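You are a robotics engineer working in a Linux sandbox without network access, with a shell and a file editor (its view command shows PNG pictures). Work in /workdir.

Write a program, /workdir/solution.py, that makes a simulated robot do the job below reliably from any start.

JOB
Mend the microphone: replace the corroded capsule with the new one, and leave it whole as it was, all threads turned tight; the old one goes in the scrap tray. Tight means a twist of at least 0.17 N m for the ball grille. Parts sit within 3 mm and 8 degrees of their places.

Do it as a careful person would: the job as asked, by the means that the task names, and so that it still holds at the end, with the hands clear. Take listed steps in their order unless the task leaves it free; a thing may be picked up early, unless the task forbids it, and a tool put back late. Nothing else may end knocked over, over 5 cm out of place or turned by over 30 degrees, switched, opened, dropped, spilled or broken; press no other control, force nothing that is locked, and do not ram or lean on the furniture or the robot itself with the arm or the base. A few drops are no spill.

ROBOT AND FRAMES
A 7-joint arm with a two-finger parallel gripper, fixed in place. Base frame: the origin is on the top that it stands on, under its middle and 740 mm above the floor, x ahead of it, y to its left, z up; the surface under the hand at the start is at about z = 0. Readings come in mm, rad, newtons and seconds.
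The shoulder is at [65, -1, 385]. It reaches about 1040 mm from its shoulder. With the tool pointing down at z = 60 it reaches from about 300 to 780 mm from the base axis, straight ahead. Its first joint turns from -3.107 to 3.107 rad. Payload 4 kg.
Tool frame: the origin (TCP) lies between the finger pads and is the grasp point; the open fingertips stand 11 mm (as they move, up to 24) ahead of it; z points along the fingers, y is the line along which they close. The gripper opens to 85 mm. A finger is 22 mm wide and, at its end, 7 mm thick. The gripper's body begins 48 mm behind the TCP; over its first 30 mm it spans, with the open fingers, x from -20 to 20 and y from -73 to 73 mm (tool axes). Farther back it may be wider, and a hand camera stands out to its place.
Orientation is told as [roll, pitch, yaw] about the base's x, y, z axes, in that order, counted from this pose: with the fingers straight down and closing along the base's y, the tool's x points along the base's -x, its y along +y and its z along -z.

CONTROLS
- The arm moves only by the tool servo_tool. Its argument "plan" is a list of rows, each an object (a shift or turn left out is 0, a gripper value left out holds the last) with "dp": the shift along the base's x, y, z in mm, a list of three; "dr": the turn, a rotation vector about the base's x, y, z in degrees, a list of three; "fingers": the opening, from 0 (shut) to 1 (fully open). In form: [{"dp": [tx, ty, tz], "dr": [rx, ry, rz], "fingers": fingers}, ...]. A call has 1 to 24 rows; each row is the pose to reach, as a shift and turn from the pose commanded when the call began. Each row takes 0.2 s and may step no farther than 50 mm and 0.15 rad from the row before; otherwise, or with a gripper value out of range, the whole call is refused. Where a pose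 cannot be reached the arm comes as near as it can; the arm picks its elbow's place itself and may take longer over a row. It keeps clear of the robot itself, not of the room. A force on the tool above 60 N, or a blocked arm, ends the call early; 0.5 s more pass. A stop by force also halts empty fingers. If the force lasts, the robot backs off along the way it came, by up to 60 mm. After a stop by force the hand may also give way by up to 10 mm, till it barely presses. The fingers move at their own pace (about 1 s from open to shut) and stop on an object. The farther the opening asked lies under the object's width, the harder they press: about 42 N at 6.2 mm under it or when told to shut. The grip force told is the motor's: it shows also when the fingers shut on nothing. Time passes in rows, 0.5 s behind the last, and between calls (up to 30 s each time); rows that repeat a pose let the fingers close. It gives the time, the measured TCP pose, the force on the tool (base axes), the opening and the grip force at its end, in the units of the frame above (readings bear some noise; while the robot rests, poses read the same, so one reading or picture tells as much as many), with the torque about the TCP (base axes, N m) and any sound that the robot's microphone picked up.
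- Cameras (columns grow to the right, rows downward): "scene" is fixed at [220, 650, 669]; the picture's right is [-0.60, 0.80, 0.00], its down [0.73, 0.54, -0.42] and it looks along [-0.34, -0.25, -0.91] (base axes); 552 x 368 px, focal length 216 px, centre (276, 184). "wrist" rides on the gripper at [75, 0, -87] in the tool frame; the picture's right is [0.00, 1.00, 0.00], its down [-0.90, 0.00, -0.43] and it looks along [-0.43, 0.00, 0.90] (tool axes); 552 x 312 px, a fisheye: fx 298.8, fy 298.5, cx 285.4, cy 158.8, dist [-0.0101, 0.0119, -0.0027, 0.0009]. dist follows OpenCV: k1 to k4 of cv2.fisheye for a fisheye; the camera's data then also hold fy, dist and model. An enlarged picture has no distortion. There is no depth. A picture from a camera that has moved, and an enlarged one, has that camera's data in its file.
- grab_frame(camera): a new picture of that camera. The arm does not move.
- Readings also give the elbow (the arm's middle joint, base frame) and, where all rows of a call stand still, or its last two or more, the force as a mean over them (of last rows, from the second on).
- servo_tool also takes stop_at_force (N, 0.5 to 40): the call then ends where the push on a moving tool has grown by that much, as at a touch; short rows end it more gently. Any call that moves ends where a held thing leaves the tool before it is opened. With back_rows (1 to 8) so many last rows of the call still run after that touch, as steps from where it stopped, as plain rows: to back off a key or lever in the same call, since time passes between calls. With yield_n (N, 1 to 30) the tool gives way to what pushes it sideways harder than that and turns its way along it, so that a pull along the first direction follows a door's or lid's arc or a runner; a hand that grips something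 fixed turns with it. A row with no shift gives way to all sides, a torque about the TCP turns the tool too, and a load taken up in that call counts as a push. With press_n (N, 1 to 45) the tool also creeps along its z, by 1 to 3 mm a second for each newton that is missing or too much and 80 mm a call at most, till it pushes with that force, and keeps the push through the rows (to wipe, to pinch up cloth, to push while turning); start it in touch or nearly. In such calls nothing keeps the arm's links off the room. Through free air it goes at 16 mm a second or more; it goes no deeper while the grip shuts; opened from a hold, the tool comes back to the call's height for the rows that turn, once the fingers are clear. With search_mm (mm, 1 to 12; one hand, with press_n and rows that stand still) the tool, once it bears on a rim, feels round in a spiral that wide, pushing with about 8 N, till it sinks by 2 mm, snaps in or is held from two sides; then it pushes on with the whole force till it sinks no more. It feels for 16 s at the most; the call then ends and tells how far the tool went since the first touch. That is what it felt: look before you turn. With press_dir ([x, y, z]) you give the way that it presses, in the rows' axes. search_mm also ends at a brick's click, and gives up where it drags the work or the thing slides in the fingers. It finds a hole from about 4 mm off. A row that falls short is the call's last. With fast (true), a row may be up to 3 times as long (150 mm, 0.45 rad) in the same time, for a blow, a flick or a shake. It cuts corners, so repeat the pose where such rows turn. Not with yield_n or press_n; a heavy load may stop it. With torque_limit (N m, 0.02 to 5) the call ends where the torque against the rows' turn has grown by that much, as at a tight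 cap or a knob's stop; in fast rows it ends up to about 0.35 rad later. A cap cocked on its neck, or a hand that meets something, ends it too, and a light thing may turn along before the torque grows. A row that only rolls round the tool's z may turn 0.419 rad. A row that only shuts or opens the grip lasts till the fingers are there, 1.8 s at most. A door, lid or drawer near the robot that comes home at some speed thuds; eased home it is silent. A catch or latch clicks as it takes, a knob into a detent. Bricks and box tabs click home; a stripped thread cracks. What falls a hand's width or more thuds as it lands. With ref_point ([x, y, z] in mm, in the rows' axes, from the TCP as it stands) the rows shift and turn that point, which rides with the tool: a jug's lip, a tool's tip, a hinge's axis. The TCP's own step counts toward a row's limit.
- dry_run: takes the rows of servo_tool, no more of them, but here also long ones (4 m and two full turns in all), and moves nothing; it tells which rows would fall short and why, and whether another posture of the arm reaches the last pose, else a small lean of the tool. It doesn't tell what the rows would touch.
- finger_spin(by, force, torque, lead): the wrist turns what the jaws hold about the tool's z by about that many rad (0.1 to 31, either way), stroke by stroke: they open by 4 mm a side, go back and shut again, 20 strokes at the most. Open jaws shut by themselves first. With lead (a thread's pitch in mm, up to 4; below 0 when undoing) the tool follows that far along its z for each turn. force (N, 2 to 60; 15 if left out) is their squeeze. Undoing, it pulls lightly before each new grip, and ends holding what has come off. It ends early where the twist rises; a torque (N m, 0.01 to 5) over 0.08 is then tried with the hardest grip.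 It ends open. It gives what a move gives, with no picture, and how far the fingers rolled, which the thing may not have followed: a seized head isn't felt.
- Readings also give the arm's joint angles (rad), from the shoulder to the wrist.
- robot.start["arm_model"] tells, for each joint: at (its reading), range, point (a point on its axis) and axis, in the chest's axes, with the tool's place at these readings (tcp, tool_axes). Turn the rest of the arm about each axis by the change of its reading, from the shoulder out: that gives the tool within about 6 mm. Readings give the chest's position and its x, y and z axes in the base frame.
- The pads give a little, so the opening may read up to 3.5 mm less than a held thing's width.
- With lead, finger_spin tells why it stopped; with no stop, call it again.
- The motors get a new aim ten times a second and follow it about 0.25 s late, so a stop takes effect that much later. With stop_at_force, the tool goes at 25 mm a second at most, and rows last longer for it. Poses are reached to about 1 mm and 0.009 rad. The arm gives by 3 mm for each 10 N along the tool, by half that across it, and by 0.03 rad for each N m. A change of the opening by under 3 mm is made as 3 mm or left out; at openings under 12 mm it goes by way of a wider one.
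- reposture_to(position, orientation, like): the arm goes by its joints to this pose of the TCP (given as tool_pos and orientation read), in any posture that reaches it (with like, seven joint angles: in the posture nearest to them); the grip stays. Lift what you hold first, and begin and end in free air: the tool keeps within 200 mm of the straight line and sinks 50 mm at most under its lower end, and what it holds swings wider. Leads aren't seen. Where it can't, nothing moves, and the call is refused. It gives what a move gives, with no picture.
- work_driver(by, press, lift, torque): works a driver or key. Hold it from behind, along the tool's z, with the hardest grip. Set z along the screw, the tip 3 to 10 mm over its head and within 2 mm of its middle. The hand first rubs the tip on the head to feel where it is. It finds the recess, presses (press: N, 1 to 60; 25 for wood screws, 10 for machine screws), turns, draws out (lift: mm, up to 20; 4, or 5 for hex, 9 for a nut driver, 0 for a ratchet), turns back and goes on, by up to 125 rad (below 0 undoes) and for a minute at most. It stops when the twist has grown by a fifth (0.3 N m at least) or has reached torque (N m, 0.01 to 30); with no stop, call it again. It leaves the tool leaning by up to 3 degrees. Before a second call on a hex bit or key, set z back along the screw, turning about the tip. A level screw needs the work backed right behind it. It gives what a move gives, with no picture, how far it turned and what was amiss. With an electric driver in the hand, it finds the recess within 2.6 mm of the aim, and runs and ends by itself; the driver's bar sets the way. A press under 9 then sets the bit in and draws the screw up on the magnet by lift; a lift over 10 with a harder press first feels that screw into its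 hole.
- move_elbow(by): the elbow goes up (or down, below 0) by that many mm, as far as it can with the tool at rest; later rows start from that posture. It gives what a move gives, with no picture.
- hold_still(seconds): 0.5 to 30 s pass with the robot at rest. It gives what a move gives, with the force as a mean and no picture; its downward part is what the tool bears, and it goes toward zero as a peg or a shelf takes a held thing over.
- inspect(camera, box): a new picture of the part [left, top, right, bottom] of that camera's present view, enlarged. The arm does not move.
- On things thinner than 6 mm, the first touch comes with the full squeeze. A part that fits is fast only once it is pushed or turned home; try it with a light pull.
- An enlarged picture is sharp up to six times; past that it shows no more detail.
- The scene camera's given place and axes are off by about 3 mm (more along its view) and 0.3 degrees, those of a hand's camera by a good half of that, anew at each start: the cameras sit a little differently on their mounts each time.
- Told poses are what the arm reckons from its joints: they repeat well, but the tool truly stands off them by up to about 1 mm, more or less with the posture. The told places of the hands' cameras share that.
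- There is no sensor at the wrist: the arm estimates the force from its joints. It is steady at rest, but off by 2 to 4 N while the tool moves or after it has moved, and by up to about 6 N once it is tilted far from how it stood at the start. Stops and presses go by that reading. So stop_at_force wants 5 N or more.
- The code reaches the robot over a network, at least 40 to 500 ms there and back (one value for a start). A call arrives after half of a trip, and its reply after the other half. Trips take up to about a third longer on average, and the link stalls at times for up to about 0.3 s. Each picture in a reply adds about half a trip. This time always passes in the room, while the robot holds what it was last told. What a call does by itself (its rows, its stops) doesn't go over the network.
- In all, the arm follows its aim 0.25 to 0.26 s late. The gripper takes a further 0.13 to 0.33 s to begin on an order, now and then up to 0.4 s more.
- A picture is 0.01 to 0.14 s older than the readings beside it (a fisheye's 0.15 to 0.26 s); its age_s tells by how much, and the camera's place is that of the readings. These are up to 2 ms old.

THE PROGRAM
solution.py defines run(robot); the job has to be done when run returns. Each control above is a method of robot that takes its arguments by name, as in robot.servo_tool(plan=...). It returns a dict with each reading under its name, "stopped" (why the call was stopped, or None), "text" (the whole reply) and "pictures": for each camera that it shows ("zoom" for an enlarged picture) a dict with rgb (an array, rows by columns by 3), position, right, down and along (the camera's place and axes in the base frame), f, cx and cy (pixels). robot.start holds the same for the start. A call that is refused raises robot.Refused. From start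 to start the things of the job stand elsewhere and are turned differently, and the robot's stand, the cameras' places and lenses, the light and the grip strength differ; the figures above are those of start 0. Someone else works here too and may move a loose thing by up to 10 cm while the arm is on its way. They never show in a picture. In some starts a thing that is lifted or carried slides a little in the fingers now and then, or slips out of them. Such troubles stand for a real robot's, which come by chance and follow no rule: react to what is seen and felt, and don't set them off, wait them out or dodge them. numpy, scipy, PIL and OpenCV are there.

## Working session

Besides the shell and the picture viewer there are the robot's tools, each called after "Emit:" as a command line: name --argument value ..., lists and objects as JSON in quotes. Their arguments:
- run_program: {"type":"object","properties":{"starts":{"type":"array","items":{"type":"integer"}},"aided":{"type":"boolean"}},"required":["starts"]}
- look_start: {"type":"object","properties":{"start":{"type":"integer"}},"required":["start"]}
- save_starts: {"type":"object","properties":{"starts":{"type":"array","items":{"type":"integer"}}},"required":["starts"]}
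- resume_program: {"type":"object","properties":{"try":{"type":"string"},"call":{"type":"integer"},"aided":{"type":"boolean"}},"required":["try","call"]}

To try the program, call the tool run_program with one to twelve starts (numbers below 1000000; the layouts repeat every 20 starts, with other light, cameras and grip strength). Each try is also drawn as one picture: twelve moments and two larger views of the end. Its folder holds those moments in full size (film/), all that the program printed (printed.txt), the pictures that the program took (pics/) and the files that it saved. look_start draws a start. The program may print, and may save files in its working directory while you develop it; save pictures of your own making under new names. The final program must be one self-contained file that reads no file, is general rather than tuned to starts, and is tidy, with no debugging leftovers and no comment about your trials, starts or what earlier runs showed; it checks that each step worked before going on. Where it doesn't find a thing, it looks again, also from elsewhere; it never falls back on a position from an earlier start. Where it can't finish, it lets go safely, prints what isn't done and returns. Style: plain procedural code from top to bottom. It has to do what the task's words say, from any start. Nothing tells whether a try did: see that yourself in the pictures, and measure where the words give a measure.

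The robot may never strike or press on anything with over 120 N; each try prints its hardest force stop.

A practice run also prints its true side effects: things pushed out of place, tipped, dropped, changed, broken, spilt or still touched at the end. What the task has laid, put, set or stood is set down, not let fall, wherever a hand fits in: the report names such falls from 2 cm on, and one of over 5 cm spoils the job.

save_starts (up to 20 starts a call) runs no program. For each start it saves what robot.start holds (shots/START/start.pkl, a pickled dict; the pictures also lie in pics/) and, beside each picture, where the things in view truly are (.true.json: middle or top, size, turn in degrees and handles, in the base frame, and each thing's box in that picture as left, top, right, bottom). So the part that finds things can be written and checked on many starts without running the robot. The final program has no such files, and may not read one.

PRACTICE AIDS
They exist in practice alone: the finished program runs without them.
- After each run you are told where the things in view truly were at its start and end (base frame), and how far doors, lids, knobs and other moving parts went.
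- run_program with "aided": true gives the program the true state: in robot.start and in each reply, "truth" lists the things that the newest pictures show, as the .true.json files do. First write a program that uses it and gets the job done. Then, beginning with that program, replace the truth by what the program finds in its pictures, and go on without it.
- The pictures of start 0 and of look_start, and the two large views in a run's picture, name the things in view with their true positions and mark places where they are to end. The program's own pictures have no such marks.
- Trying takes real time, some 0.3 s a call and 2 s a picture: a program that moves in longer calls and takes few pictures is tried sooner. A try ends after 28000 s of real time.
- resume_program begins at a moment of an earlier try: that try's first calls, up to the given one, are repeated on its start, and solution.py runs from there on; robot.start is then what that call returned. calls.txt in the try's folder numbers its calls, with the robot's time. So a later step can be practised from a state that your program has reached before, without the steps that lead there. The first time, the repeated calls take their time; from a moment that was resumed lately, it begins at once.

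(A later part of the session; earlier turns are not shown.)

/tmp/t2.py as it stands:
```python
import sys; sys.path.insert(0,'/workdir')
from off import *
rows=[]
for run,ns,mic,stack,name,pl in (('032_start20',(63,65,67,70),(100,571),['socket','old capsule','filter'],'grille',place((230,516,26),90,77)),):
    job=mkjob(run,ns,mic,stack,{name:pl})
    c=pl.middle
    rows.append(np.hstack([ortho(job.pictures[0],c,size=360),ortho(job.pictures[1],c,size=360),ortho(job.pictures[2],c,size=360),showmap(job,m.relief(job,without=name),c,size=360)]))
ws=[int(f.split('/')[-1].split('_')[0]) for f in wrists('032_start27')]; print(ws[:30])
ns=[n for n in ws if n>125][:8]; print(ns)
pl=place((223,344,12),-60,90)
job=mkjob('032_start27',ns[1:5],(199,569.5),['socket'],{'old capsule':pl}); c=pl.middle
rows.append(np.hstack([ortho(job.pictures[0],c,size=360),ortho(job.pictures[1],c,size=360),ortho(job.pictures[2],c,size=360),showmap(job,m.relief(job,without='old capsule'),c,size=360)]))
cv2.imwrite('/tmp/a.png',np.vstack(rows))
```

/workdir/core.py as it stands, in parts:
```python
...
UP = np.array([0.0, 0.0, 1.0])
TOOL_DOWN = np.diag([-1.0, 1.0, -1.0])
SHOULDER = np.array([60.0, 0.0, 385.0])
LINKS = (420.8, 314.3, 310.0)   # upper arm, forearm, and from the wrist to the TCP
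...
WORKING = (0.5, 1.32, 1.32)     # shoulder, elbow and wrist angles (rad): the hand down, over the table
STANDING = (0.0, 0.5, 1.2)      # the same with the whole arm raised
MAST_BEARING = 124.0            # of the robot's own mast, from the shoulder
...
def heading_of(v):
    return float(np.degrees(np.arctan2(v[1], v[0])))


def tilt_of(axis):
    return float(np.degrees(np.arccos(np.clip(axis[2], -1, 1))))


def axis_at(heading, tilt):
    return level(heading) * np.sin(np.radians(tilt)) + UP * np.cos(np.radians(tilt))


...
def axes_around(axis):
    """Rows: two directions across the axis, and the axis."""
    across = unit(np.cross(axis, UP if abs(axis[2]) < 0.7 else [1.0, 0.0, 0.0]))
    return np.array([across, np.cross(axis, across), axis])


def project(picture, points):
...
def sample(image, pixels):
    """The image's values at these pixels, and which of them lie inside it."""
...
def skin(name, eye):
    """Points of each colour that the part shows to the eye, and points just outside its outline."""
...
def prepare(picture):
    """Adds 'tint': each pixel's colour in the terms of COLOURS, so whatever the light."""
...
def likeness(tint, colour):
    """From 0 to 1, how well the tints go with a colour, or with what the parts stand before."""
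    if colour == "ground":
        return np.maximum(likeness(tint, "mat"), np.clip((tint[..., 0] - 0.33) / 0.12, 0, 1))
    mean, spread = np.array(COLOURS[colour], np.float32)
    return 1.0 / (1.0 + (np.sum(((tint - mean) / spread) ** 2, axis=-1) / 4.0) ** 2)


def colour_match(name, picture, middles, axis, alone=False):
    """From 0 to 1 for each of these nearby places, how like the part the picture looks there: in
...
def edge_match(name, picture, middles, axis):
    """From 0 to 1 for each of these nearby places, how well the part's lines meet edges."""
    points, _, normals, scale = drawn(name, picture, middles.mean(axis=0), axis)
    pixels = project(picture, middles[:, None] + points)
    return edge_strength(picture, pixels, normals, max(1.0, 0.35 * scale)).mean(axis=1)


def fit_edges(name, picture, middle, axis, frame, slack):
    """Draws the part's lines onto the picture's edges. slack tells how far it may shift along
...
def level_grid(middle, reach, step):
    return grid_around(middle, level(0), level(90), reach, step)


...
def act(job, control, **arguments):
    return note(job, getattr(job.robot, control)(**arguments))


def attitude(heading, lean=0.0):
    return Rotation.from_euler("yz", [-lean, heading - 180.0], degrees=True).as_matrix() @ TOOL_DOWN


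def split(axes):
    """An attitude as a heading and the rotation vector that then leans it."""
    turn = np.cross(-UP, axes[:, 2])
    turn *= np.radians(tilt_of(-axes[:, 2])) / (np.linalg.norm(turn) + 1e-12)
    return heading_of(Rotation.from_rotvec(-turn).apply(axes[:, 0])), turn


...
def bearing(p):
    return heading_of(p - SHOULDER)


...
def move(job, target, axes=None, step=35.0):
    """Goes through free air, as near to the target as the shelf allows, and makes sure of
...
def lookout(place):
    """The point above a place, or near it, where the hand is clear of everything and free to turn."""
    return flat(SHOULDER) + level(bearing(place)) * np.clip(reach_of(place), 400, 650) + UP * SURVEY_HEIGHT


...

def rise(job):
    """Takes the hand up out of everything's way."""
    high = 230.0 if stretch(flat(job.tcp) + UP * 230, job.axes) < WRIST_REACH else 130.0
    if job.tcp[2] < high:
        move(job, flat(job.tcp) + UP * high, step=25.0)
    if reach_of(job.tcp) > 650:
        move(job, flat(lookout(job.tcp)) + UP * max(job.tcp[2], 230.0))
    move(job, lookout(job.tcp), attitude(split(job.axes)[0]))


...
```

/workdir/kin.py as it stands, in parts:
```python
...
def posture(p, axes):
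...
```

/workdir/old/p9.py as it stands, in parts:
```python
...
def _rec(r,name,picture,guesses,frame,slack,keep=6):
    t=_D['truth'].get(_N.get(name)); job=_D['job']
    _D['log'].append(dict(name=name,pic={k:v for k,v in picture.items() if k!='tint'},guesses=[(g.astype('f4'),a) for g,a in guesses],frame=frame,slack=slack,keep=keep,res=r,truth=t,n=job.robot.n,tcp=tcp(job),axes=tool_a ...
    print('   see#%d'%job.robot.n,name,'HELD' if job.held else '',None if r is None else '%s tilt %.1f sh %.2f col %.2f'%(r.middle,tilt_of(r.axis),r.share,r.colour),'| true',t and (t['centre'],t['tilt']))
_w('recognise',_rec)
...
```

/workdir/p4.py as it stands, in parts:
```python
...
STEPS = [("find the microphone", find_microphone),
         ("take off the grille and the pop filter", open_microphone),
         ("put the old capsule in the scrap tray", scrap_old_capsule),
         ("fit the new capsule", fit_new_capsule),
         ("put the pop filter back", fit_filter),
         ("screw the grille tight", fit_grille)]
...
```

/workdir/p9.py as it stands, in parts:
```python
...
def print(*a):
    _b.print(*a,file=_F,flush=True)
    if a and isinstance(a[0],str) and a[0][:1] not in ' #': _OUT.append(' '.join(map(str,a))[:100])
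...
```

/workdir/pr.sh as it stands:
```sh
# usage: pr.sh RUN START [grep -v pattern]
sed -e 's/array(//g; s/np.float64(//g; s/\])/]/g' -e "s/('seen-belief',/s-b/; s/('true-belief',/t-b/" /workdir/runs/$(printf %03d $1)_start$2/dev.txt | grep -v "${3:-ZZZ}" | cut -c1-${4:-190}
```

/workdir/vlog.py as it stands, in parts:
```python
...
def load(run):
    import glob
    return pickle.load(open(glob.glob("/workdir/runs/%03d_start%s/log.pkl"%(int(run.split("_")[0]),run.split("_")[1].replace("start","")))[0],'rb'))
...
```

```bash
cd /workdir; sed -n 400,729p p4.py; cat p9.py; cat drop.py; cat t2.py; cat vlog.py
```

```text
    hover(job, name)
    seen = see_on_top(job, name)
    if seen is None:
        raise Setback(f"the {name} is not to be seen on the microphone")
    if name != "filter" and sits(job, name, seen, 1.2):
        job.mic = flat(seen.middle)
    target = job.mic + UP * (seen.middle[2] + GRIPS[name].point + GRIPS[name].ahead)
    line_up(job, target + UP * 30, work_attitude(job))
    if feel(job, target, 7.0) > 3:
        raise Setback(f"the fingers do not get round the {name}")
    close_on(job, name, seen)


def thrust(job, distance, give=0.3):
    """Shifts the aim up or down. Under load the arm also gives along its length, so the aim
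    moves that way too, which keeps the force upright."""
    return nudge(job, (UP + give * level(bearing(job.mic))) * distance)


def comes_free(job):
    """Tries the gripped part with a light pull and returns whether it came along."""
    rest = job.reading["force"][2]
    for pulled in np.arange(1.5, 12.1, 1.5):
        if rest - thrust(job, 1.5, 0.15)["force"][2] > 11:
            thrust(job, -pulled, 0.15)
            return False
    return True


def unscrew(job):
    """Turns the gripped grille till it has come off its thread. Once it has been turned it may
    merely lie there, so a light pull then comes first."""
    if job.loosened and comes_free(job):
        return
    held, job.held, job.loosened = job.held, None, True
    for _ in range(5):
        stopped = act(job, "finger_spin", by=-31, force=40, lead=-THREAD_PITCH)["stopped"]
        if stopped:
            break
    if "come off" not in (stopped or ""):
        raise Setback("the grille does not come off its thread")
    held.middle, held.axis, held.bias, job.held = UP * 4, -UP, np.zeros(3), held


def pull_capsule(job):
    """Pulls the gripped capsule out of its snap fit."""
    start, rest, pulled = job.tcp[2], job.reading["force"][2], 0.0
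    job.heard = ""
    while "pop" not in job.heard and (job.tcp[2] < start + 3 or rest - job.reading["force"][2] > 8):
        pulled += 2.5
        if thrust(job, 2.5, 0.15)["stopped"] or rest - job.reading["force"][2] > 54 or pulled > 55:
            thrust(job, -pulled, 0.15)
            let_go(job)
            raise Setback("the capsule does not come out")
    line_up(job, job.mic + UP * (start + 9), work_attitude(job))


def take_off(job):
    """Takes the uppermost part off the microphone and ends holding it."""
    name = job.stack[-1]
    grip_seated(job, name)
    if name == "grille":
        unscrew(job)
    elif name != "filter":
        pull_capsule(job)
    job.stack.pop()
    foot = held_pose(job)[0][2] + corners(name)[0, 1]
    move(job, job.tcp + UP * (seated_top(job.stack[-1]) + 12 - foot), step=8.0)
    check_held(job)


def bring_over(job):
    """Brings the held part's foot onto the microphone's axis, just over the part that it goes on.
    For the close fits that part is sighted first, from the same posture."""
    name, under = job.held.name, job.stack[-1]

    def pose(gap):
        axes = work_attitude(job, resting_lean(job))
        return job.mic + UP * (seated_top(under) + gap - corners(name)[0, 1]) - axes @ job.held.middle, axes

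    if name != "grille":
        travel(job, *pose(55))
        raise_elbow(job)
        check_held(job)
        seen = see_seated(job, under)
        if seen is None:
            raise Setback(f"the {under} is not to be seen on the microphone")
        job.mic = flat(seen.middle)
    travel(job, *pose(14))
    raise_elbow(job)
    check_held(job)
    if abs(resting_lean(job)) > 12:
        raise Setback(f"the {name} has turned in the fingers")
    line_up(job, *pose(4))


def sink(job):
    """Lowers the held part till a touch and returns how far over its seat it then is."""
    seat, foam = SEATS[job.held.name], job.held.name == "filter"
    depth = 0.0 if foam else 2.0
    feel(job, job.tcp + UP * (seat - depth - held_pose(job)[0][2]), 5.0 if foam else 7.0, depth + 4.5)
    check_held(job)
    return held_pose(job)[0][2] - seat


def seat_held(job):
    """Lowers the held part onto its seat, lifting it and aiming anew where it catches on the rim."""
    name = job.held.name
    near = 10.0 if name == "filter" else 5.5
    for _ in range(3):
        bring_over(job)
        over = sink(job)
        if over > near:
            if name != "filter":
                act(job, "servo_tool", plan=[{}] * 3, press_n=10, search_mm=3)
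            over = sink(job)
        if over < near:
            return
        move(job, job.tcp + UP * 35, step=10.0)
    raise Setback(f"the {name} does not go onto its seat")


def put_on(job, name):
    """Leaves the part upright on its seat, not yet pressed or turned home."""
    if name in job.stack:
        return
    pick_upright(job, name)
    job.heard = ""
    seat_held(job)
    let_go(job)
    job.lost = name
    hover(job, name)
    if check_top(job, name):
        job.lost = None
    if name not in job.stack:
        raise Setback(f"the {name} does not sit right")


def press_capsule(job):
    """Pushes the capsule home with the shut fingertips; returns whether it snapped in."""
    top = seated_top("new capsule") + tip_length(0)
    travel(job, job.mic + UP * (top + 14), work_attitude(job))
    fingers(job, 0)
    for _ in range(2):
        if "snap" in job.heard:
            break
        line_up(job, job.mic + UP * (top + 8), work_attitude(job))
        feel(job, job.mic + UP * (top - 3), 6.0, 6.0)
        rest, pushed = job.reading["force"][2], 0.0
        while "snap" not in job.heard and job.reading["force"][2] - rest < 50 and pushed < 60:
            pushed += 2.5
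            if thrust(job, -2.5)["stopped"]:
                break
        thrust(job, pushed)
        move(job, job.mic + UP * (top + 14), step=10.0)
    return "snap" in job.heard


def twist_held(job):
    """Grips the grille hard and returns the twist with which it resists being turned further."""
    fingers(job, 0)
    rest, twist = job.reading["wrist_torque"][2], 0.0
    for _ in range(20):
        twist = nudge(job, (0, 0, 0), (0, 0, -0.5))["wrist_torque"][2] - rest
        if twist > TIGHTEN_TO:
            break
    fingers(job, GRIPS["grille"].width + 22)
    return twist


def screw_on(job):
    """Turns the gripped grille down its thread, gently at first in case it is crossed, and
    tightens it; returns the twist measured at the end."""
    job.held = None
    if act(job, "finger_spin", by=11, force=20, torque=0.08, lead=THREAD_PITCH)["stopped"]:
        return 0.0
    for _ in range(5):
        if act(job, "finger_spin", by=31, force=20, torque=TIGHTEN_TO, lead=THREAD_PITCH)["stopped"]:
            twist = twist_held(job)
            if twist > TIGHTEN_TO:
                return twist
    return 0.0


# ---------------------------------------------------------------- the job's steps
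# Each step returns at once if its work is done, so after a setback they are all gone through again.

def open_microphone(job):
    for name in ("grille", "filter"):
        if name in job.places and job.places[name].middle[2] > SEATS["socket"] and not job.snapped:
            pick_up(job, name, upright=False)
            set_down(job)
        elif "old capsule" in job.stack and job.stack[-1] == name:
            take_off(job)
            set_down(job)


def scrap_old_capsule(job):
    if job.scrapped:
        return
    for name in ("grille", "filter", "new capsule"):
        if name in job.places and over_tray(job, job.places[name].middle):
            pick_up(job, name, upright=False)
            set_down(job)
    if "old capsule" in job.stack:
        take_off(job)
    elif not over_tray(job, whereabouts(job, "old capsule").middle):
        pick_up(job, "old capsule", upright=False)
    if job.held:
        put_in_tray(job)
    job.scrapped = is_in_tray(job)
    if not job.scrapped:
        job.lost = "old capsule"
        raise Setback("the old capsule is not to be seen in the tray")


def fit_new_capsule(job):
    if job.snapped:
        return
    put_on(job, "new capsule")
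    job.snapped = press_capsule(job) and is_home(job, "new capsule")
    if not job.snapped:
        take_off(job)
        raise Setback("the new capsule did not snap in")


def fit_filter(job):
    put_on(job, "filter")


def fit_grille(job):
    put_on(job, "grille")
    grip_seated(job, "grille")
    twist = screw_on(job)
    if twist < TIGHTEN_TO or not is_home(job, "grille"):
        take_off(job)
        raise Setback("the grille did not screw home")
    print(f"The grille holds a twist of {twist:.2f} N m.")


def withdraw(job):
    """Sets down what is still held, lets go of anything else and takes the hand up."""
    if job.held:
        move(job, job.tcp + UP * 30, step=10.0)
        set_down(job)
    elif job.reading["grip_force"] > 5:
        let_go(job)
    try:
        rise(job)
    except Setback:
        if job.tcp[2] < 200:
            raise
    if job.tcp[2] < SURVEY_HEIGHT - 40 or abs(job.reading["joint angles"][2]) > 1.2:
        straighten(job, job.mic)


def take_stock(job):
    """Looks again at the microphone and the table, and for a part that has gone astray."""
    if not job.stack:
        return
    job.searches = {}
    job.places.pop(job.lost, None)
    travel(job, job.mic + UP * 250, work_attitude(job))
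    if job.lost and job.lost not in job.stack and check_top(job, job.lost):
        job.lost = None
    elif job.stack[-1] != "socket" and not see_on_top(job, job.stack[-1]) and see_seated(job, job.stack[-2]):
        job.lost = job.stack.pop()
    survey(job)
    if job.lost and job.lost not in job.stack:
        for place in candidates(job, job.lost)[:1]:
            job.places[job.lost] = place
    job.lost = None


STEPS = [("find the microphone", find_microphone),
         ("take off the grille and the pop filter", open_microphone),
         ("put the old capsule in the scrap tray", scrap_old_capsule),
         ("fit the new capsule", fit_new_capsule),
         ("put the pop filter back", fit_filter),
         ("screw the grille tight", fit_grille)]


def begin(robot):
    """What the program knows as it goes."""
    job = SimpleNamespace(
        robot=robot,
        heard="",                   # sounds since they were last cleared
        camera_error=np.zeros(6),   # shift and turn of the hand camera on its mount
        stack=[],                   # the parts on the microphone, from the bottom up
        places={},                  # the poses of the loose parts
        held=None,                  # the part in the fingers and its pose in the tool's axes
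        lost=None,                  # the part to look for after a setback
        searches={},                # the searches under way, by part
        shunned=[],                 # poses of the hand that were tried before
        pictures=[],                # of the last survey
        once_clear=np.zeros((int(2 * MAP_REACH / CELL) + 1,) * 2, bool),
        wall=None, tray=None, loosened=False, scrapped=False, snapped=False)
    note(job, robot.start)
    job.mic = flat(job.tcp)
    picture = robot.start["pictures"]["wrist"]
    job.lens = with_camera(picture, job.axes.T @ (picture["position"] - job.tcp), job.axes.T @ camera_axes(picture))
    return job


def run(robot):
    job, done = begin(robot), 0
    for attempt in range(ATTEMPTS):
        try:
            if attempt:
                withdraw(job)
                take_stock(job)
            for done, (_, step) in enumerate(STEPS):
                step(job)
            done = len(STEPS)
            break
        except (Setback, robot.Refused) as setback:
            print(f"Setback: {setback}.")
            if job.reading["clock"] > TIME_LIMIT:
                break
        except Unfinished as reason:
            print(f"Stopped: {reason}.")
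            break
    for _ in range(3):
        try:
            withdraw(job)
            break
        except (Setback, Unfinished, robot.Refused) as reason:
            print(f"The hand did not withdraw: {reason}.")
    left = [what for what, _ in STEPS[done:]]
    print(f"Not done: {'; '.join(left)}." if left else "The microphone is mended.")


# ---------------------------------------------------------------- development wrapper
import pickle as _pk, time as _tm
np.set_printoptions(precision=1,suppress=True,linewidth=200)
_D=dict(truth={},log=[],job=None,pic=None)
_N={'grille':'ball grille','filter':'pop filter','old capsule':'corroded capsule','new capsule':'new capsule'}
import builtins as _b
_F=open('dev.txt','w'); _OUT=[]
def print(*a):
    _b.print(*a,file=_F,flush=True)
    if a and isinstance(a[0],str) and a[0][:1] not in ' #': _OUT.append(' '.join(map(str,a))[:100])
class _Rob:
    def __init__(s,r): s.r=r; s.start=r.start; s.Refused=r.Refused; s.n=0
    def __getattr__(s,k):
        def f(**kw):
            s.n+=1
            try: r=getattr(s.r,k)(**kw)
            except s.r.Refused as e: print('   REFUSED',k,e); raise
            if k in('inspect','grab_frame'): _D['truth']={t['name']:t for t in r.get('truth',[]) if 'centre' in t}
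            st=r.get('stopped')
            if k=='dry_run':
                if 'every row is in reach' not in r['text']: print('   #%d dry'%s.n,r['text'][:200].replace('\n',' '))
            elif (st and 'as much as was asked' not in st) or r.get('heard') or k in('finger_spin','reposture_to') or 'search_mm' in kw:
                print('   #%d t%.0f'%(s.n,r['clock']),k,(st or '')[:90],'|',r.get('heard',''),r.get('fingers rolled',''),r['tool_pos'],r['force'],r['gripper_width'])
            return r
        return f
def _w(name,post=None,pre=False):
    f=globals()[name]
    def g(*a,**k):
        job=_D['job']=a[0] if isinstance(a[0],SimpleNamespace) else _D['job']
        if pre: print('#%d t%.0f %s'%(job.robot.n,job.reading['clock'],name),[x for x in a[1:] if isinstance(x,str)],'q',np.array(job.reading['joint angles']))
        r=f(*a,**k)
        if post: post(r,*a,**k)
        return r
    globals()[name]=g
def _p(picture): return {k:v for k,v in picture.items() if k!='tint'}
def _see(kind):
    def post(r,job,name,*a,**k):
        t=_D['truth'].get(_N.get(name))
        _D['log'].append(dict(name=name,kind=kind,pic=_p(_D['pic']),res=r,truth=t,n=job.robot.n,tcp=job.tcp,axes=job.axes,args=[x for x in a if not isinstance(x,dict)],mic=job.mic,stack=list(job.stack)))
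        if job.stack: print('   %s#%d'%(kind,job.robot.n),name,None if r is None else '%s tilt %.1f sh %.2f'%(r.middle,tilt_of(r.axis),r.share),'| true',t and (t['centre'],t['tilt']))
    return post
_w('placed',lambda r,job,p:_D.update(pic=r))
_w('see_seated',_see('seated')); _w('see_on_top',_see('top')); _w('see_resting',_see('rest'))
def _sh(r,job):
    t=_D['truth'].get(_N[job.held.name]); h=job.held
    res=r and SimpleNamespace(middle=job.tcp+job.axes@r[0],axis=job.axes@r[1],share=0)
    _D['log'].append(dict(name=h.name,kind='held',pic=_p(_D['pic']),res=res,truth=t,n=job.robot.n,tcp=job.tcp,axes=job.axes,belief=(h.middle,h.axis),w=job.reading['gripper_width']))
    print('   held#%d'%job.robot.n,h.name,'w',job.reading['gripper_width'],r and ('seen-belief',r[0]-h.middle,'turn %.1f'%np.degrees(np.cross(h.axis,r[1])[1])),t and ('true-belief',job.axes.T@(np.array(t['centre'])-job.tcp)-h.middle,'tilt',round(tilt_of(job.axes@h.axis)),t['tilt']))
_w('see_held',_sh)
for _n in 'take_off withdraw take_stock survey pick_up set_down put_in_tray bring_over press_capsule screw_on'.split(): _w(_n,pre=True)
_w('calibrate',lambda r,job:print('   calib',job.mic,job.camera_error[:3],np.degrees(job.camera_error[3:]),len(job.sightings)))
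_w('candidates',lambda r,job,n,*a:print('   cand',n,[(c.middle.round().tolist(),round(heading_of(c.axis)),round(tilt_of(c.axis))) for c in r[:3]]))
_w('choose_grip',lambda r,job,n,p,aim:print('   grip',n,aim,r and (round(r.heading),round(r.lean),r.opening,r.margin,round(r.cost,1)),'bearing',round(bearing(p.middle))))
_w('choose_spot',lambda r,job:print('   spot',r.spot.round(),round(r.heading),round(r.lean),round(r.cost,1)))
_w('sink',lambda r,job,*a,**k:print('   sink over %.1f'%r,job.tcp,job.reading['force']))
_w('twist_held',lambda r,job:print('   twist %.2f'%r))
_w('is_bare',lambda r,job,s:r or print('   not bare',s))
def _mp(r,job,pics):
    _D['log'].append(dict(name='map',kind='map',pics=[_p(p) for p in pics],mic=job.mic,truth=_D['truth'],n=job.robot.n,places=dict(job.places),stack=list(job.stack))); print('   tray',job.tray and job.tray.middle)
_w('map_table',_mp)
def _act(r,job,control,**k):
    room=shelf_room(job,job.tcp,job.axes,[swivel_of(job)])
    if room<40 or (control=='move_elbow' and room<120): print('   room#%d'%job.robot.n,control,len(k.get('plan',[])),'room %.0f swivel %.0f'%(room,swivel_of(job)),job.tcp,np.array(job.reading['joint angles']))
_w('act',_act)
_main=run
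def run(robot):
    try: _main(_Rob(robot))
    finally: _pk.dump(_D['log'],open('log.pkl','wb')); print('cpu',round(_tm.process_time())); _b.print(' | '.join(_OUT))
def begin_resumed(robot):
    st = dict(robot.start)
    if 'wrist' not in st.get('pictures', {}):
        st = robot.hold_still(seconds=1.0); st['pictures'] = robot.grab_frame(camera='wrist')['pictures']
    robot.start = st
    return begin(robot)

# harness
TIME_LIMIT=1700

_follow=follow
_H=dict(rng=None,left={'grille':2,'filter':2,'old capsule':1,'new capsule':2})
def follow(job, poses, **options):
    if _H['rng'] is None: _H['rng']=np.random.default_rng(int(job.robot.start['pictures']['wrist']['rgb'].sum())+int(_tm.time()))
    rng=_H['rng']; h=job.held
    if h and not options and _H['left'][h.name]>0 and np.linalg.norm(poses[-1][0]-job.tcp)>8:
        k=int(rng.integers(len(poses)))+1
        near=np.linalg.norm(flat(poses[k-1][0])-job.mic)<60
        if rng.random()<(0.13 if near else 0.07):
            _H['left'][h.name]-=1
            _follow(job,poses[:k]); w=job.reading['gripper_width']
            print('HARNESS drops',h.name,(job.tcp-job.mic).round())
            fingers(job,w+14); fingers(job,w-1 if h.name=='filter' else 0)
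            return 'the held thing left the tool'
    return _follow(job,poses,**options)

STEPS[:]=STEPS[:1]
ATTEMPTS=6
_rp=reposture
def reposture(job,swing,angles):
    print('  reposture',round(swing),angles,'from',np.array(job.reading['joint angles']).round(2).tolist(),job.tcp)
    _rp(job,swing,angles)
    print('     ->',np.array(job.reading['joint angles']).round(2).tolist())
import sys,pickle,numpy as np,cv2,importlib
import core as m
def draw(e,size=380,res=None,refit=False):
    pic=m.prepare(dict(e['pic'])); r=e['res'] if not refit else res
    im=pic['rgb'].copy(); h,w=im.shape[:2]; s=size/max(h,w)
    im=cv2.resize(im,None,fx=s,fy=s,interpolation=cv2.INTER_AREA if s<1 else cv2.INTER_CUBIC)
    im=(255*(im/255.)**0.7).astype(np.uint8)
    raw=im.copy()
    if r is not None:
        _,px,_,_=m.drawn(e['name'],pic,r.middle,r.axis)
        for p in px: cv2.circle(im,(int(round((p[0]+.5)*s*4)),int(round((p[1]+.5)*s*4))),4,(255,0,255),-1,cv2.LINE_AA,2)
    out=np.zeros((size,size,3),np.uint8); out[:im.shape[0],:im.shape[1]]=im[:size,:size]
    cv2.putText(out,'#%d %s %s'%(e['n'],e['name'],'' if r is None else '%.2f t%.0f'%(r.share,m.tilt_of(r.axis))),(3,14),0,0.45,(255,255,0),1,cv2.LINE_AA)
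    return out
def sheet(ims,cols,out):
    while len(ims)%cols: ims.append(np.zeros_like(ims[0]))
    cv2.imwrite(out,np.vstack([np.hstack(ims[i:i+cols]) for i in range(0,len(ims),cols)])[...,::-1])
def load(run):
    import glob
    return pickle.load(open(glob.glob("/workdir/runs/%03d_start%s/log.pkl"%(int(run.split("_")[0]),run.split("_")[1].replace("start","")))[0],'rb'))
if __name__=='__main__':
    L=load(sys.argv[1]); ns=[int(a) for a in sys.argv[2:]]
    ims=[draw(e,420) for e in L if e['name']!='map' and (e['n'] in ns if ns else e['n']>20)]
    sheet(ims,min(3,len(ims)) if len(ims)<10 else 4,'/tmp/v.png')
```

```bash
cd /workdir; cat > /tmp/coll.py <<'E'
import pickle,glob,sys,numpy as np
sys.path.insert(0,'/workdir')
import core as m
out=[]
for f in sorted(glob.glob('/workdir/runs/0[3-5]*/log.pkl')):
    try: L=pickle.load(open(f,'rb'))
    except Exception as ex: print(f,ex); continue
    for e in L:
        if e['name']=='grille' and e['kind'] in('rest',) and e['truth']:
            t=e['truth']; r=e['res']
            e['run']=f.split('/')[-2]
            out.append(e)
            if t['tilt']>8 or r is None: print(e['run'],e['n'],e['kind'],'true',t['centre'],t['tilt'],'seen',r and (r.middle.round(1),round(m.tilt_of(r.axis)),round(r.share,2)))
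print(len(out)); print(out[0]['truth'])
pickle.dump(out,open('/tmp/grille_rest.pkl','wb'))
E
python3 /tmp/coll.py
```

```text
033_start43 230 rest true [-106.0, 582.0, 27.0] 0 seen None
042_start20 748 rest true [-793.0, 1170.0, -713.0] 0 seen None
042_start20 764 rest true [-793.0, 1170.0, -713.0] 0 seen None
051_start1014 437 rest true [274.0, 129.0, 26.0] 90 seen (array([272.1, 129.3,  26.1]), 77, 0.85)
051_start1014 443 rest true [274.0, 129.0, 26.0] 90 seen (array([272.5, 128.7,  27. ]), 0, 0.57)
051_start1014 449 rest true [274.0, 129.0, 26.0] 90 seen (array([272.7, 129.4,  26.1]), 77, 0.7)
051_start1014 453 rest true [274.0, 129.0, 26.0] 90 seen (array([272.6, 129.1,  26.1]), 77, 0.71)
051_start1014 480 rest true [273.0, 132.0, 25.0] 90 seen (array([274.6, 131.8,  26.1]), 77, 0.71)
051_start1014 486 rest true [273.0, 132.0, 25.0] 90 seen (array([275.1, 131.6,  26.1]), 77, 0.63)
051_start1014 510 rest true [521.0, 264.0, 27.0] 164 seen (array([520. , 263.8,  27. ]), 0, 0.68)
051_start1014 552 rest true [518.0, 269.0, 27.0] 180 seen (array([517.1, 268.4,  27. ]), 180, 0.92)
051_start1014 558 rest true [518.0, 269.0, 27.0] 180 seen (array([517.3, 268.2,  27. ]), 180, 0.84)
051_start1014 581 rest true [517.0, 266.0, 27.0] 180 seen (array([517.5, 265.7,  27. ]), 180, 0.84)
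051_start1014 607 rest true [548.0, 238.0, 27.0] 180 seen (array([547.3, 238. ,  27. ]), 180, 0.81)
051_start1014 631 rest true [548.0, 268.0, 27.0] 180 seen (array([548. , 267.1,  27. ]), 180, 0.75)
051_start1014 656 rest true [579.0, 252.0, 27.0] 180 seen (array([578.9, 251.6,  27. ]), 180, 0.8)
051_start1014 680 rest true [532.0, 253.0, 27.0] 180 seen (array([531.9, 252.4,  27. ]), 180, 0.73)
051_start1014 720 rest true [532.0, 237.0, 27.0] 180 seen (array([532.2, 236.9,  27. ]), 180, 0.71)
051_start1014 743 rest true [532.0, 283.0, 27.0] 180 seen (array([532.2, 282.4,  27. ]), 180, 0.74)
051_start1014 770 rest true [534.0, 267.0, 27.0] 180 seen (array([533.8, 266.5,  27. ]), 180, 0.85)
051_start1014 794 rest true [518.0, 253.0, 27.0] 180 seen (array([518.1, 252. ,  27. ]), 180, 0.87)
051_start1014 819 rest true [548.0, 192.0, 27.0] 180 seen (array([547.4, 192.5,  27. ]), 180, 0.73)
051_start1014 841 rest true [519.0, 222.0, 27.0] 180 seen (array([517.6, 222.1,  27. ]), 180, 0.75)
051_start1376 282 rest true [-177.0, 77.0, -714.0] 90 seen None
051_start1376 298 rest true [-177.0, 77.0, -714.0] 90 seen None
051_start1376 302 rest true [-177.0, 77.0, -714.0] 90 seen None
051_start1376 306 rest true [-177.0, 77.0, -714.0] 90 seen None
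051_start1376 311 rest true [-177.0, 77.0, -714.0] 90 seen None
051_start1376 316 rest true [-177.0, 77.0, -714.0] 90 seen None
051_start1376 367 rest true [-177.0, 77.0, -714.0] 90 seen None
051_start1376 373 rest true [-177.0, 77.0, -714.0] 90 seen None
051_start1376 379 rest true [-177.0, 77.0, -714.0] 90 seen None
051_start1376 385 rest true [-177.0, 77.0, -714.0] 90 seen None
051_start1376 402 rest true [-177.0, 77.0, -714.0] 90 seen None
051_start1376 406 rest true [-177.0, 77.0, -714.0] 90 seen None
051_start1376 426 rest true [-177.0, 77.0, -714.0] 90 seen None
051_start1376 442 rest true [-177.0, 77.0, -714.0] 90 seen None
051_start1376 447 rest true [-177.0, 77.0, -714.0] 90 seen None
051_start1376 452 rest true [-177.0, 77.0, -714.0] 90 seen None
051_start1376 457 rest true [-177.0, 77.0, -714.0] 90 seen None
051_start1376 509 rest true [-177.0, 77.0, -714.0] 90 seen None
051_start1376 514 rest true [-177.0, 77.0, -714.0] 90 seen None
051_start1376 518 rest true [-177.0, 77.0, -714.0] 90 seen None
051_start1376 526 rest true [-177.0, 77.0, -714.0] 90 seen None
051_start1376 541 rest true [-177.0, 77.0, -714.0] 90 seen None
051_start1376 547 rest true [-177.0, 77.0, -714.0] 90 seen None
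051_start1376 554 rest true [-177.0, 77.0, -714.0] 90 seen None
051_start1376 585 rest true [-177.0, 77.0, -714.0] 90 seen None
051_start1376 590 rest true [-177.0, 77.0, -714.0] 90 seen None
051_start1376 595 rest true [-177.0, 77.0, -714.0] 90 seen None
051_start1376 600 rest true [-177.0, 77.0, -714.0] 90 seen None
051_start1376 651 rest true [-177.0, 77.0, -714.0] 90 seen None
051_start1376 655 rest true [-177.0, 77.0, -714.0] 90 seen None
051_start1376 664 rest true [-177.0, 77.0, -714.0] 90 seen None
051_start1376 681 rest true [-177.0, 77.0, -714.0] 90 seen None
87
{'name': 'ball grille', 'centre': [621.0, -125.0, 27.0], 'size': [52.0, 52.0, 54.0], 'yaw': -131.0, 'tilt': 0, 'foot_top_z': [0.0, 54.0]}
```

```bash
cd /workdir; python3 vlog.py 51_1014 437 443 449 480 510 552; python3 - <<'E'
import pickle
L=pickle.load(open('/tmp/grille_rest.pkl','rb'))
for e in L:
    if e['run']=='051_start1014' and e['n'] in (437,443,449,480,510,552): print(e['n'],e['truth'],e['pic']['position'],e['args'])
E
```

```text
437 {'name': 'ball grille', 'centre': [274.0, 129.0, 26.0], 'size': [52.0, 52.0, 54.0], 'yaw': -109.0, 'tilt': 90, 'foot_top_z': [-11.0, 63.0]} [391.98424713 126.60664962 106.71066481] [array([277.67055593, 127.01658145,  26.12095037])]
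443 {'name': 'ball grille', 'centre': [274.0, 129.0, 26.0], 'size': [52.0, 52.0, 54.0], 'yaw': -109.0, 'tilt': 90, 'foot_top_z': [-11.0, 63.0]} [383.42465487 102.50598635 106.40566498] [array([272.08094715, 129.26739584,  26.11484283])]
449 {'name': 'ball grille', 'centre': [274.0, 129.0, 26.0], 'size': [52.0, 52.0, 54.0], 'yaw': -109.0, 'tilt': 90, 'foot_top_z': [-11.0, 63.0]} [370.12021077 188.23901796 104.60155856] [array([272.53721974, 128.71644719,  26.99881085])]
480 {'name': 'ball grille', 'centre': [273.0, 132.0, 25.0], 'size': [52.0, 52.0, 54.0], 'yaw': -109.0, 'tilt': 90, 'foot_top_z': [-12.0, 62.0]} [391.98498673 131.39619899 106.80914869] [array([277.67055593, 132.01658145,  26.12095037])]
510 {'name': 'ball grille', 'centre': [521.0, 264.0, 27.0], 'size': [52.0, 52.0, 54.0], 'yaw': 77.0, 'tilt': 164, 'foot_top_z': [-9.0, 63.0]} [554.85921578 333.82826974 173.05082678] [array([517.70887138, 267.62861336,  27.        ])]
552 {'name': 'ball grille', 'centre': [518.0, 269.0, 27.0], 'size': [52.0, 52.0, 54.0], 'yaw': 1.0, 'tilt': 180, 'foot_top_z': [0.0, 54.0]} [555.55780886 333.62741095 173.34932965] [array([517.89385322, 267.12361222,  27.        ])]
```

View /tmp/v.png

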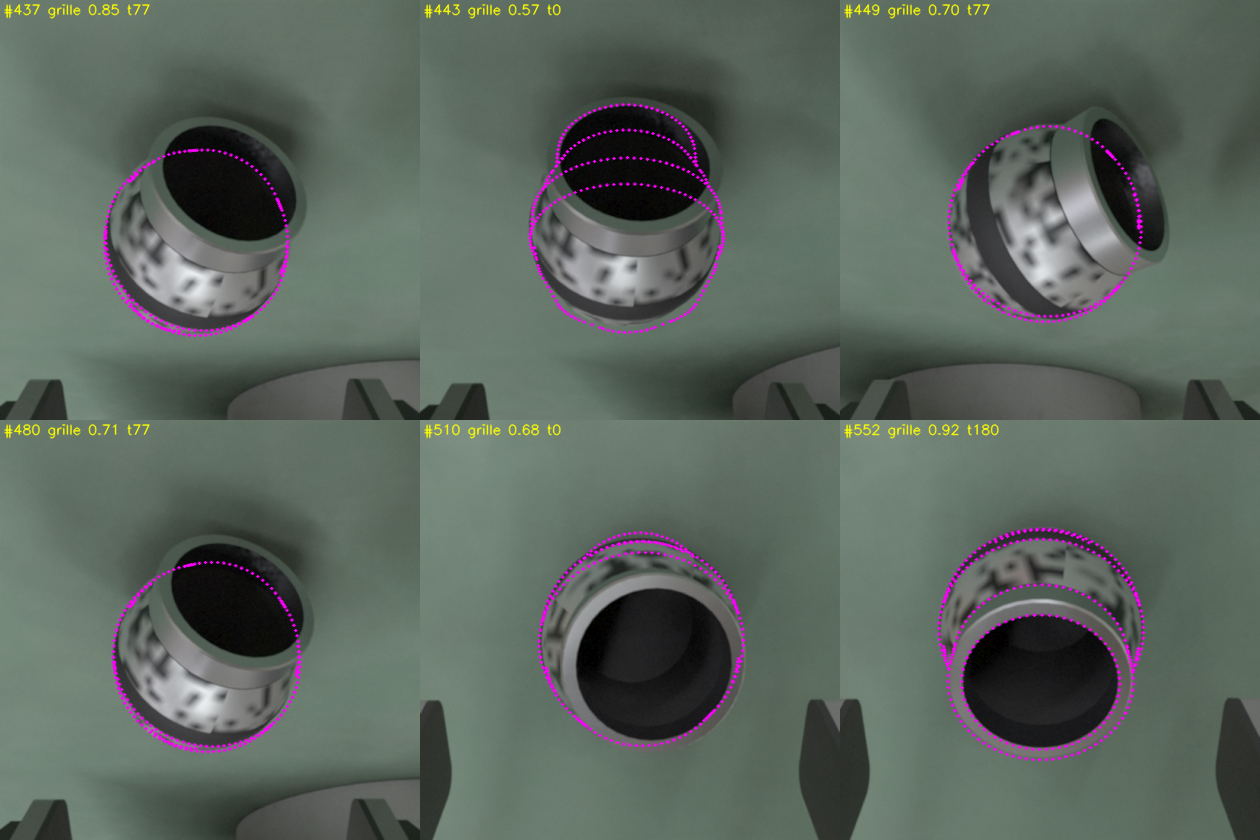

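```bash
cd /workdir; cat > /tmp/g1.py <<'E'
import pickle,sys,numpy as np,time
sys.path.insert(0,'/workdir')
import core as m
np.set_printoptions(precision=2,suppress=True)
L=[e for e in pickle.load(open('/tmp/grille_rest.pkl','rb')) if e['run']=='051_start1014']
for e in L[:11]:
    pic=m.prepare(dict(e['pic'])); t=e['truth']; c=np.array(t['centre'])
    best=[]
    for h in range(0,360,10):
        ax=m.axis_at(h,t['tilt'])
        mids=m.level_grid(c,3,1)
        s=m.edge_match('grille',pic,mids,ax); best.append((s.max(),h,mids[s.argmax()]))
    s,h,mid=max(best,key=lambda b:b[0])
    fit=m.fit_edges('grille',pic,mid,m.axis_at(h,t['tilt']),np.eye(3),(5,5,4,6,6,10))
    axes=m.axes_around(fit.axis)
    patches,outside=m.skin('grille',axes@(pic['position']-fit.middle))
    print(e['n'],t['tilt'],t['yaw'],'h',round(m.heading_of(fit.axis)),'tilt',round(m.tilt_of(fit.axis)),fit.middle,'share %.2f'%fit.share,fit.found,'col %.2f'%m.colour_match('grille',pic,fit.middle[None],fit.axis)[0], 'old col %.2f'%m.colour_match('grille',pic,e['res'].middle[None],e['res'].axis)[0])
    for col,p in patches.items():
        for nm,q in ((col,p[p[:,2]>-26.9]),(col+' foot',p[p[:,2]<=-26.9])):
            if len(q)>4:
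                tint,ins=m.sample(pic['tint'],m.project(pic,fit.middle+q@axes))
                print('    ',nm,len(q),np.median(tint,0),tint.std(0),'lik %.2f'%m.likeness(tint,col).mean())
E
python3 /tmp/g1.py
```

```text
372 0 33.0 h -138 tilt 0 [501.53 251.35  27.27] share 0.91 True col 0.94 old col 0.98
     black 12 [ 0.17  0.15 -0.98] [0.02 0.04 0.06] lik 0.99
     steel 6 [ 0.02  0.02 -0.27] [0.03 0.02 0.14] lik 0.35
     mesh 173 [0.2  0.12 0.02] [0.04 0.04 0.38] lik 0.95
404 0 45.0 h -147 tilt 0 [502.17 250.13  27.33] share 0.90 True col 0.94 old col 0.94
     black 12 [ 0.17  0.16 -0.99] [0.02 0.04 0.06] lik 0.99
     steel 6 [ 0.01  0.02 -0.26] [0.03 0.02 0.12] lik 0.34
     mesh 173 [0.2  0.12 0.05] [0.04 0.04 0.38] lik 0.95
437 90 -109.0 h 161 tilt 89 [272.31 128.92  25.35] share 0.91 True col 0.81 old col 0.71
     black 25 [ 0.19  0.17 -0.69] [0.01 0.02 0.07] lik 0.95
     black foot 90 [ 0.19  0.15 -2.1 ] [0.05 0.06 0.29] lik 0.43
     steel 24 [0.2  0.13 0.19] [0.06 0.04 0.19] lik 0.91
     steel foot 26 [-0.01 -0.   -0.35] [0.02 0.01 0.09] lik 0.22
     mesh 73 [0.18 0.14 0.22] [0.04 0.04 0.46] lik 0.93
443 90 -109.0 h -18 tilt 92 [272.07 129.03  25.52] share 0.80 True col 0.70 old col 0.73
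     black 22 [ 0.19  0.18 -0.67] [0.01 0.02 0.12] lik 0.95
     steel 18 [-0.01  0.    0.13] [0.04 0.03 0.07] lik 0.34
     mesh 153 [ 0.18  0.13 -0.35] [0.08 0.06 1.11] lik 0.61
449 90 -109.0 h 161 tilt 89 [272.78 128.97  25.79] share 0.94 True col 0.87 old col 0.80
     black 33 [ 0.19  0.18 -0.71] [0.02 0.02 0.18] lik 0.95
     black foot 90 [ 0.18  0.15 -1.58] [0.05 0.05 0.52] lik 0.75
     steel 28 [0.18 0.13 0.25] [0.09 0.07 0.38] lik 0.77
     steel foot 26 [-0.03 -0.01 -0.48] [0.03 0.02 0.17] lik 0.18
     mesh 97 [0.18 0.14 0.22] [0.05 0.04 0.44] lik 0.91
453 90 -109.0 h 161 tilt 89 [272.55 128.65  25.61] share 0.93 True col 0.86 old col 0.79
     black 33 [ 0.19  0.18 -0.74] [0.02 0.03 0.17] lik 0.95
     black foot 90 [ 0.17  0.14 -1.76] [0.04 0.06 0.58] lik 0.66
     steel 27 [0.19 0.14 0.28] [0.09 0.07 0.36] lik 0.79
     steel foot 26 [-0.02 -0.01 -0.41] [0.02 0.02 0.13] lik 0.19
     mesh 88 [0.18 0.14 0.17] [0.05 0.04 0.45] lik 0.91
480 90 -109.0 h 161 tilt 89 [272.05 132.18  24.25] share 0.91 True col 0.81 old col 0.72
     black 26 [ 0.19  0.17 -0.71] [0.01 0.02 0.08] lik 0.95
     black foot 90 [ 0.19  0.14 -2.09] [0.05 0.06 0.29] lik 0.43
     steel 24 [0.2  0.14 0.2 ] [0.06 0.05 0.21] lik 0.91
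     steel foot 26 [-0.01  0.   -0.36] [0.02 0.01 0.09] lik 0.22
     mesh 74 [0.18 0.15 0.16] [0.04 0.04 0.44] lik 0.92
486 90 -109.0 h -18 tilt 92 [271.56 132.24  24.29] share 0.76 True col 0.70 old col 0.72
     black 24 [ 0.19  0.17 -0.69] [0.02 0.02 0.11] lik 0.95
     steel 18 [-0.01  0.    0.14] [0.03 0.02 0.05] lik 0.33
     mesh 154 [ 0.18  0.13 -0.3 ] [0.07 0.06 1.12] lik 0.61
510 164 77.0 h -140 tilt 165 [519.68 263.18  24.59] share 0.93 True col 0.92 old col 0.73
     black foot 90 [ 0.2   0.18 -1.57] [0.03 0.03 0.33] lik 0.79
     steel foot 26 [0.21 0.14 0.03] [0.02 0.03 0.27] lik 0.99
     mesh 59 [ 0.1   0.08 -0.11] [0.04 0.02 0.32] lik 0.83
552 180 1.0 h 91 tilt 179 [516.79 268.01  25.46] share 0.97 True col 0.92 old col 0.91
     black 12 [ 0.18  0.14 -0.95] [0.03 0.04 0.07] lik 0.99
     black foot 90 [ 0.2   0.18 -1.6 ] [0.03 0.03 0.3 ] lik 0.79
     steel 17 [ 0.01  0.01 -0.27] [0.08 0.06 0.32] lik 0.51
     steel foot 26 [0.22 0.12 0.07] [0.02 0.02 0.15] lik 0.98
     mesh 72 [ 0.13  0.09 -0.03] [0.05 0.03 0.37] lik 0.90
558 180 1.0 h -66 tilt 180 [517.46 268.42  24.65] share 0.99 True col 0.87 old col 0.86
     black foot 90 [ 0.18  0.16 -1.44] [0.03 0.03 0.49] lik 0.73
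     steel foot 26 [0.17 0.16 0.82] [0.   0.01 0.17] lik 0.92
     mesh 17 [ 0.07  0.03 -0.32] [0.05 0.02 0.26] lik 0.61
```

```bash
cd /workdir; python3 - <<'E'
import pickle,glob,numpy as np
np.set_printoptions(precision=2,suppress=True,linewidth=200)
rows=[]
for f in glob.glob('shots/*/start.pkl'):
    s=pickle.load(open(f,'rb')); n=int(f.split('/')[1])
    rows.append((n%20,n,np.array(s['joint angles']),s['tool_pos'],s['elbow']))
rows.sort(key=lambda r:r[:2])
print(len(rows))
for r in rows:
    if r[2][1]<0.0 or abs(r[2][2])>1.0: print(r)
E
sh pr.sh 51 1011 | head -30; sh pr.sh 51 1071 | head -30
```

```text
110
(1, 21, array([-0.68,  0.43, -1.11,  1.59,  0.4 ,  1.37,  2.66]), [458.3, 33.9, 398.8], [188.0, -113.9, 769.1])
(2, 2, array([-0.55,  0.43, -1.14,  1.54,  0.39,  1.43,  2.53]), [451.4, 87.2, 418.4], [200.1, -96.0, 769.9])
(7, 1027, array([ 1.25,  0.59, -1.42,  1.54,  0.59,  1.51,  0.45]), [-143.5, 348.0, 412.2], [142.1, 215.1, 737.0])
(9, 1049, array([ 1.35,  0.38, -1.03,  1.5 ,  0.32,  1.45,  0.76]), [-132.1, 352.2, 432.5], [100.0, 143.9, 777.8])
(11, 1011, array([-2.32, -0.79, -1.33,  1.54, -0.78,  1.76, -2.24]), [456.8, -10.4, 422.6], [258.0, 228.1, 678.1])
(11, 1071, array([-2.33, -0.68, -1.33,  1.64, -0.67,  1.66, -2.15]), [416.0, -55.2, 422.9], [239.1, 203.9, 707.1])
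(15, 1015, array([-0.52,  0.43, -1.21,  1.43,  0.41,  1.55,  2.47]), [447.4, 106.8, 456.2], [204.0, -93.0, 769.1])
   #1 t6 reposture_to the arm was blocked; the commanded pose is now the measured one |   [403.4, 16.4, 479.3] [-0.3, -1.1, -0.6] 85.3
   #2 t7 servo_tool stopped in row 2: the arm was blocked; the commanded pose is now the measured one |   [403.8, 19.1, 477.9] [0.2, 1.1, -1.0] 85.3
Setback: the arm did not get there: stopped in row 2: the arm was blocked; the commanded pose is now the measured one.
#2 t7 withdraw [] q [-0.7  0.1 -0.4  1.6 -0.4  1.5 -2.4]
   #3 t8 servo_tool stopped in row 2: the arm was blocked; the commanded pose is now the measured one |   [410.1, 13.5, 471.2] [-0.5, 0.0, -0.3] 85.3
#3 t8 take_stock [] q [-0.7  0.1 -0.4  1.6 -0.3  1.5 -2.4]
   #4 t10 reposture_to the arm was blocked (forearm on something outside); the commanded pose is now the measured |   [412.8, 15.2, 470.2] [-0.3, -0.2, -1.0] 85.3
   #5 t10 servo_tool stopped in row 2: the arm was blocked; the commanded pose is now the measured one |   [413.9, 17.5, 468.7] [0.0, 0.6, -1.8] 85.3
Setback: the arm did not get there: stopped in row 2: the arm was blocked; the commanded pose is now the measured one.
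#5 t10 withdraw [] q [-0.6  0.1 -0.4  1.6 -0.3  1.5 -2.4]
   #6 t11 servo_tool stopped in row 2: the arm was blocked (forearm on something outside); the commanded pose i |   [417.7, 13.9, 464.5] [1.0, 1.1, -0.6] 85.3
#6 t11 take_stock [] q [-0.6  0.1 -0.4  1.6 -0.3  1.4 -2.4]
   #7 t13 reposture_to the arm was blocked; the commanded pose is now the measured one |   [421.3, 15.4, 463.9] [-0.6, -0.4, -0.5] 85.3
   #8 t14 servo_tool stopped in row 2: the arm was blocked; the commanded pose is now the measured one |   [420.6, 17.1, 461.9] [0.8, 0.3, -1.5] 85.3
Setback: the arm did not get there: stopped in row 2: the arm was blocked; the commanded pose is now the measured one.
#8 t14 withdraw [] q [-0.6  0.1 -0.4  1.6 -0.3  1.4 -2.4]
#9 t16 take_stock [] q [-0.3  0.3 -0.4  1.8  0.1  1.1 -2.9]
   #10 t20 reposture_to  |   [422.9, 354.2, 366.0] [0.8, -0.8, 0.3] 85.3
   calib [365.7 297.7   0. ] [ 0.7  1.2 -0.7] [-0.2 -0.1  0.6] 9
   tray [460.2 176.6   0. ]
   cand new capsule [([486.0, -42.0, 12.0], -90, 90)]
#29 t47 take_off [] q [ 1.1  0.6  0.4  1.7 -0.3  0.8 -2.2]
   top#34 grille [364.6 297.2 143.8] tilt 0.5 sh 0.95 | true ([368.0, 297.0, 145.0], 0)
   #41 t140 finger_spin  |  -13.107 [365.2, 298.7, 152.2] [-0.6, 0.7, -0.3] 64.3
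   #42 t177 finger_spin it has come off its thread and is still held |  -6.283 [365.3, 298.3, 161.3] [-0.6, 0.8, -0.7] 51.7
HARNESS drops grille [  1.   1. 198.]
Setback: the grille is no longer in the fingers.
#45 t182 withdraw [] q [ 0.1  0.9 -1.1  1.9  0.9  1.1  2.8]
   #49 t191 reposture_to  |   [422.6, 354.4, 367.2] [-0.5, 1.0, -1.7] 16.0
#50 t192 take_stock [] q [ 0.8  0.3  0.   1.7 -0.   1.1  2.3]sed: can't read /workdir/runs/051_start1071/dev.txt: No such file or directory
```

```bash
cd /workdir; cp p1.py p2.py p3.py p4.py old/ ; python3 - <<'E'
import re
def sub(f,a,b):
    s=open(f).read(); assert s.count(a)==1,(f,a,s.count(a)); open(f,'w').write(s.replace(a,b))
# --- A: flipped shoulder
s=open('p3.py').read()
i=s.index('def reposture(job'); j=s.index('def rise(job')
s=s[:i]+'''def posture(job, swing, angles):
    """Joint angles with the elbow in line and the wrist's last joint as it is."""
    wound = np.clip(job.reading["joint angles"][6], -2.3, 2.3)
    return np.array([np.radians(swing), angles[0], 0.0, angles[1], 0.0, angles[2], wound])


def reposture(job, joints):
    """Moves by the joints to these angles."""
    upper_arm = Rotation.from_euler("ZY", joints[:2])
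    forearm = upper_arm * Rotation.from_euler("ZY", [-joints[2], joints[3]])
    hand = forearm * Rotation.from_euler("ZYZ", [-joints[4], joints[5], np.pi - joints[6]])
    target = SHOULDER + sum(length * link.apply(UP) for length, link in zip(LINKS, (upper_arm, forearm, hand)))
    act(job, "reposture_to", position=target.tolist(), like=joints.tolist(),
        orientation=Rotation.from_matrix(hand.as_matrix() @ TOOL_DOWN).as_euler("xyz").tolist())


def straighten(job, place):
    """Brings the raised, empty hand to the lookout over a place, with the elbow up. A shoulder
    that is turned over backward swings there first and rights itself in stages, lest the forearm
    sweep wide. Where the robot's own mast is in the way, the arm stands up well beside it and
    swings over it."""
    swing, joints = min(bearing(place), MAST_BEARING - 42), np.array(job.reading["joint angles"])
    try:
        if joints[1] < -0.1:
            joints[0] += np.radians(swing - bearing(job.tcp))
            for stage in np.linspace(joints, posture(job, swing, WORKING), 6, endpoint=False):
                reposture(job, stage)
        reposture(job, posture(job, swing, WORKING))
    except job.robot.Refused:
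        if np.degrees(job.reading["joint angles"][0]) > MAST_BEARING:
            reposture(job, posture(job, MAST_BEARING + 36, STANDING))
        reposture(job, posture(job, swing, STANDING))
        reposture(job, posture(job, swing, WORKING))
    move(job, lookout(place), attitude(split(job.axes)[0]))


'''+s[j:]
open('p3.py','w').write(s)
open('t2.py','w').write('''
STEPS[:]=STEPS[:1]
ATTEMPTS=6
_rp=reposture
def reposture(job,joints):
    print('  reposture',joints.round(2).tolist(),'from',np.array(job.reading['joint angles']).round(2).tolist(),job.tcp)
    _rp(job,joints)
    print('     ->',np.array(job.reading['joint angles']).round(2).tolist())
''')
E
sh mk.sh t2.py; python3 - <<'E'
import pickle,numpy as np,sys
sys.path.insert(0,'/workdir')
import core as m
from types import SimpleNamespace as S
for n in (1011,1071,2,1027):
    s=pickle.load(open(f'/workdir/shots/{n}/start.pkl','rb'))
    m.act=lambda job,c,**k: print(n,np.round(k['position']),s['tool_pos'],np.round(k['orientation'],2),s['orientation'])
    m.reposture(None,np.array(s['joint angles']))
E
```

```text
1011 [457. -22. 431.] [456.8, -10.4, 422.6] [ 0.   -0.    0.01] [0.002, -0.003, 0.007]
1071 [416. -69. 430.] [416.0, -55.2, 422.9] [ 0. -0.  0.] [0.0, -0.002, 0.0]
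2 [464.  87. 413.] [451.4, 87.2, 418.4] [0. 0. 0.] [0.0, 0.0, 0.0]
1027 [-149.  361.  405.] [-143.5, 348.0, 412.2] [0. 0. 0.] [0.002, 0.002, 0.0]
```

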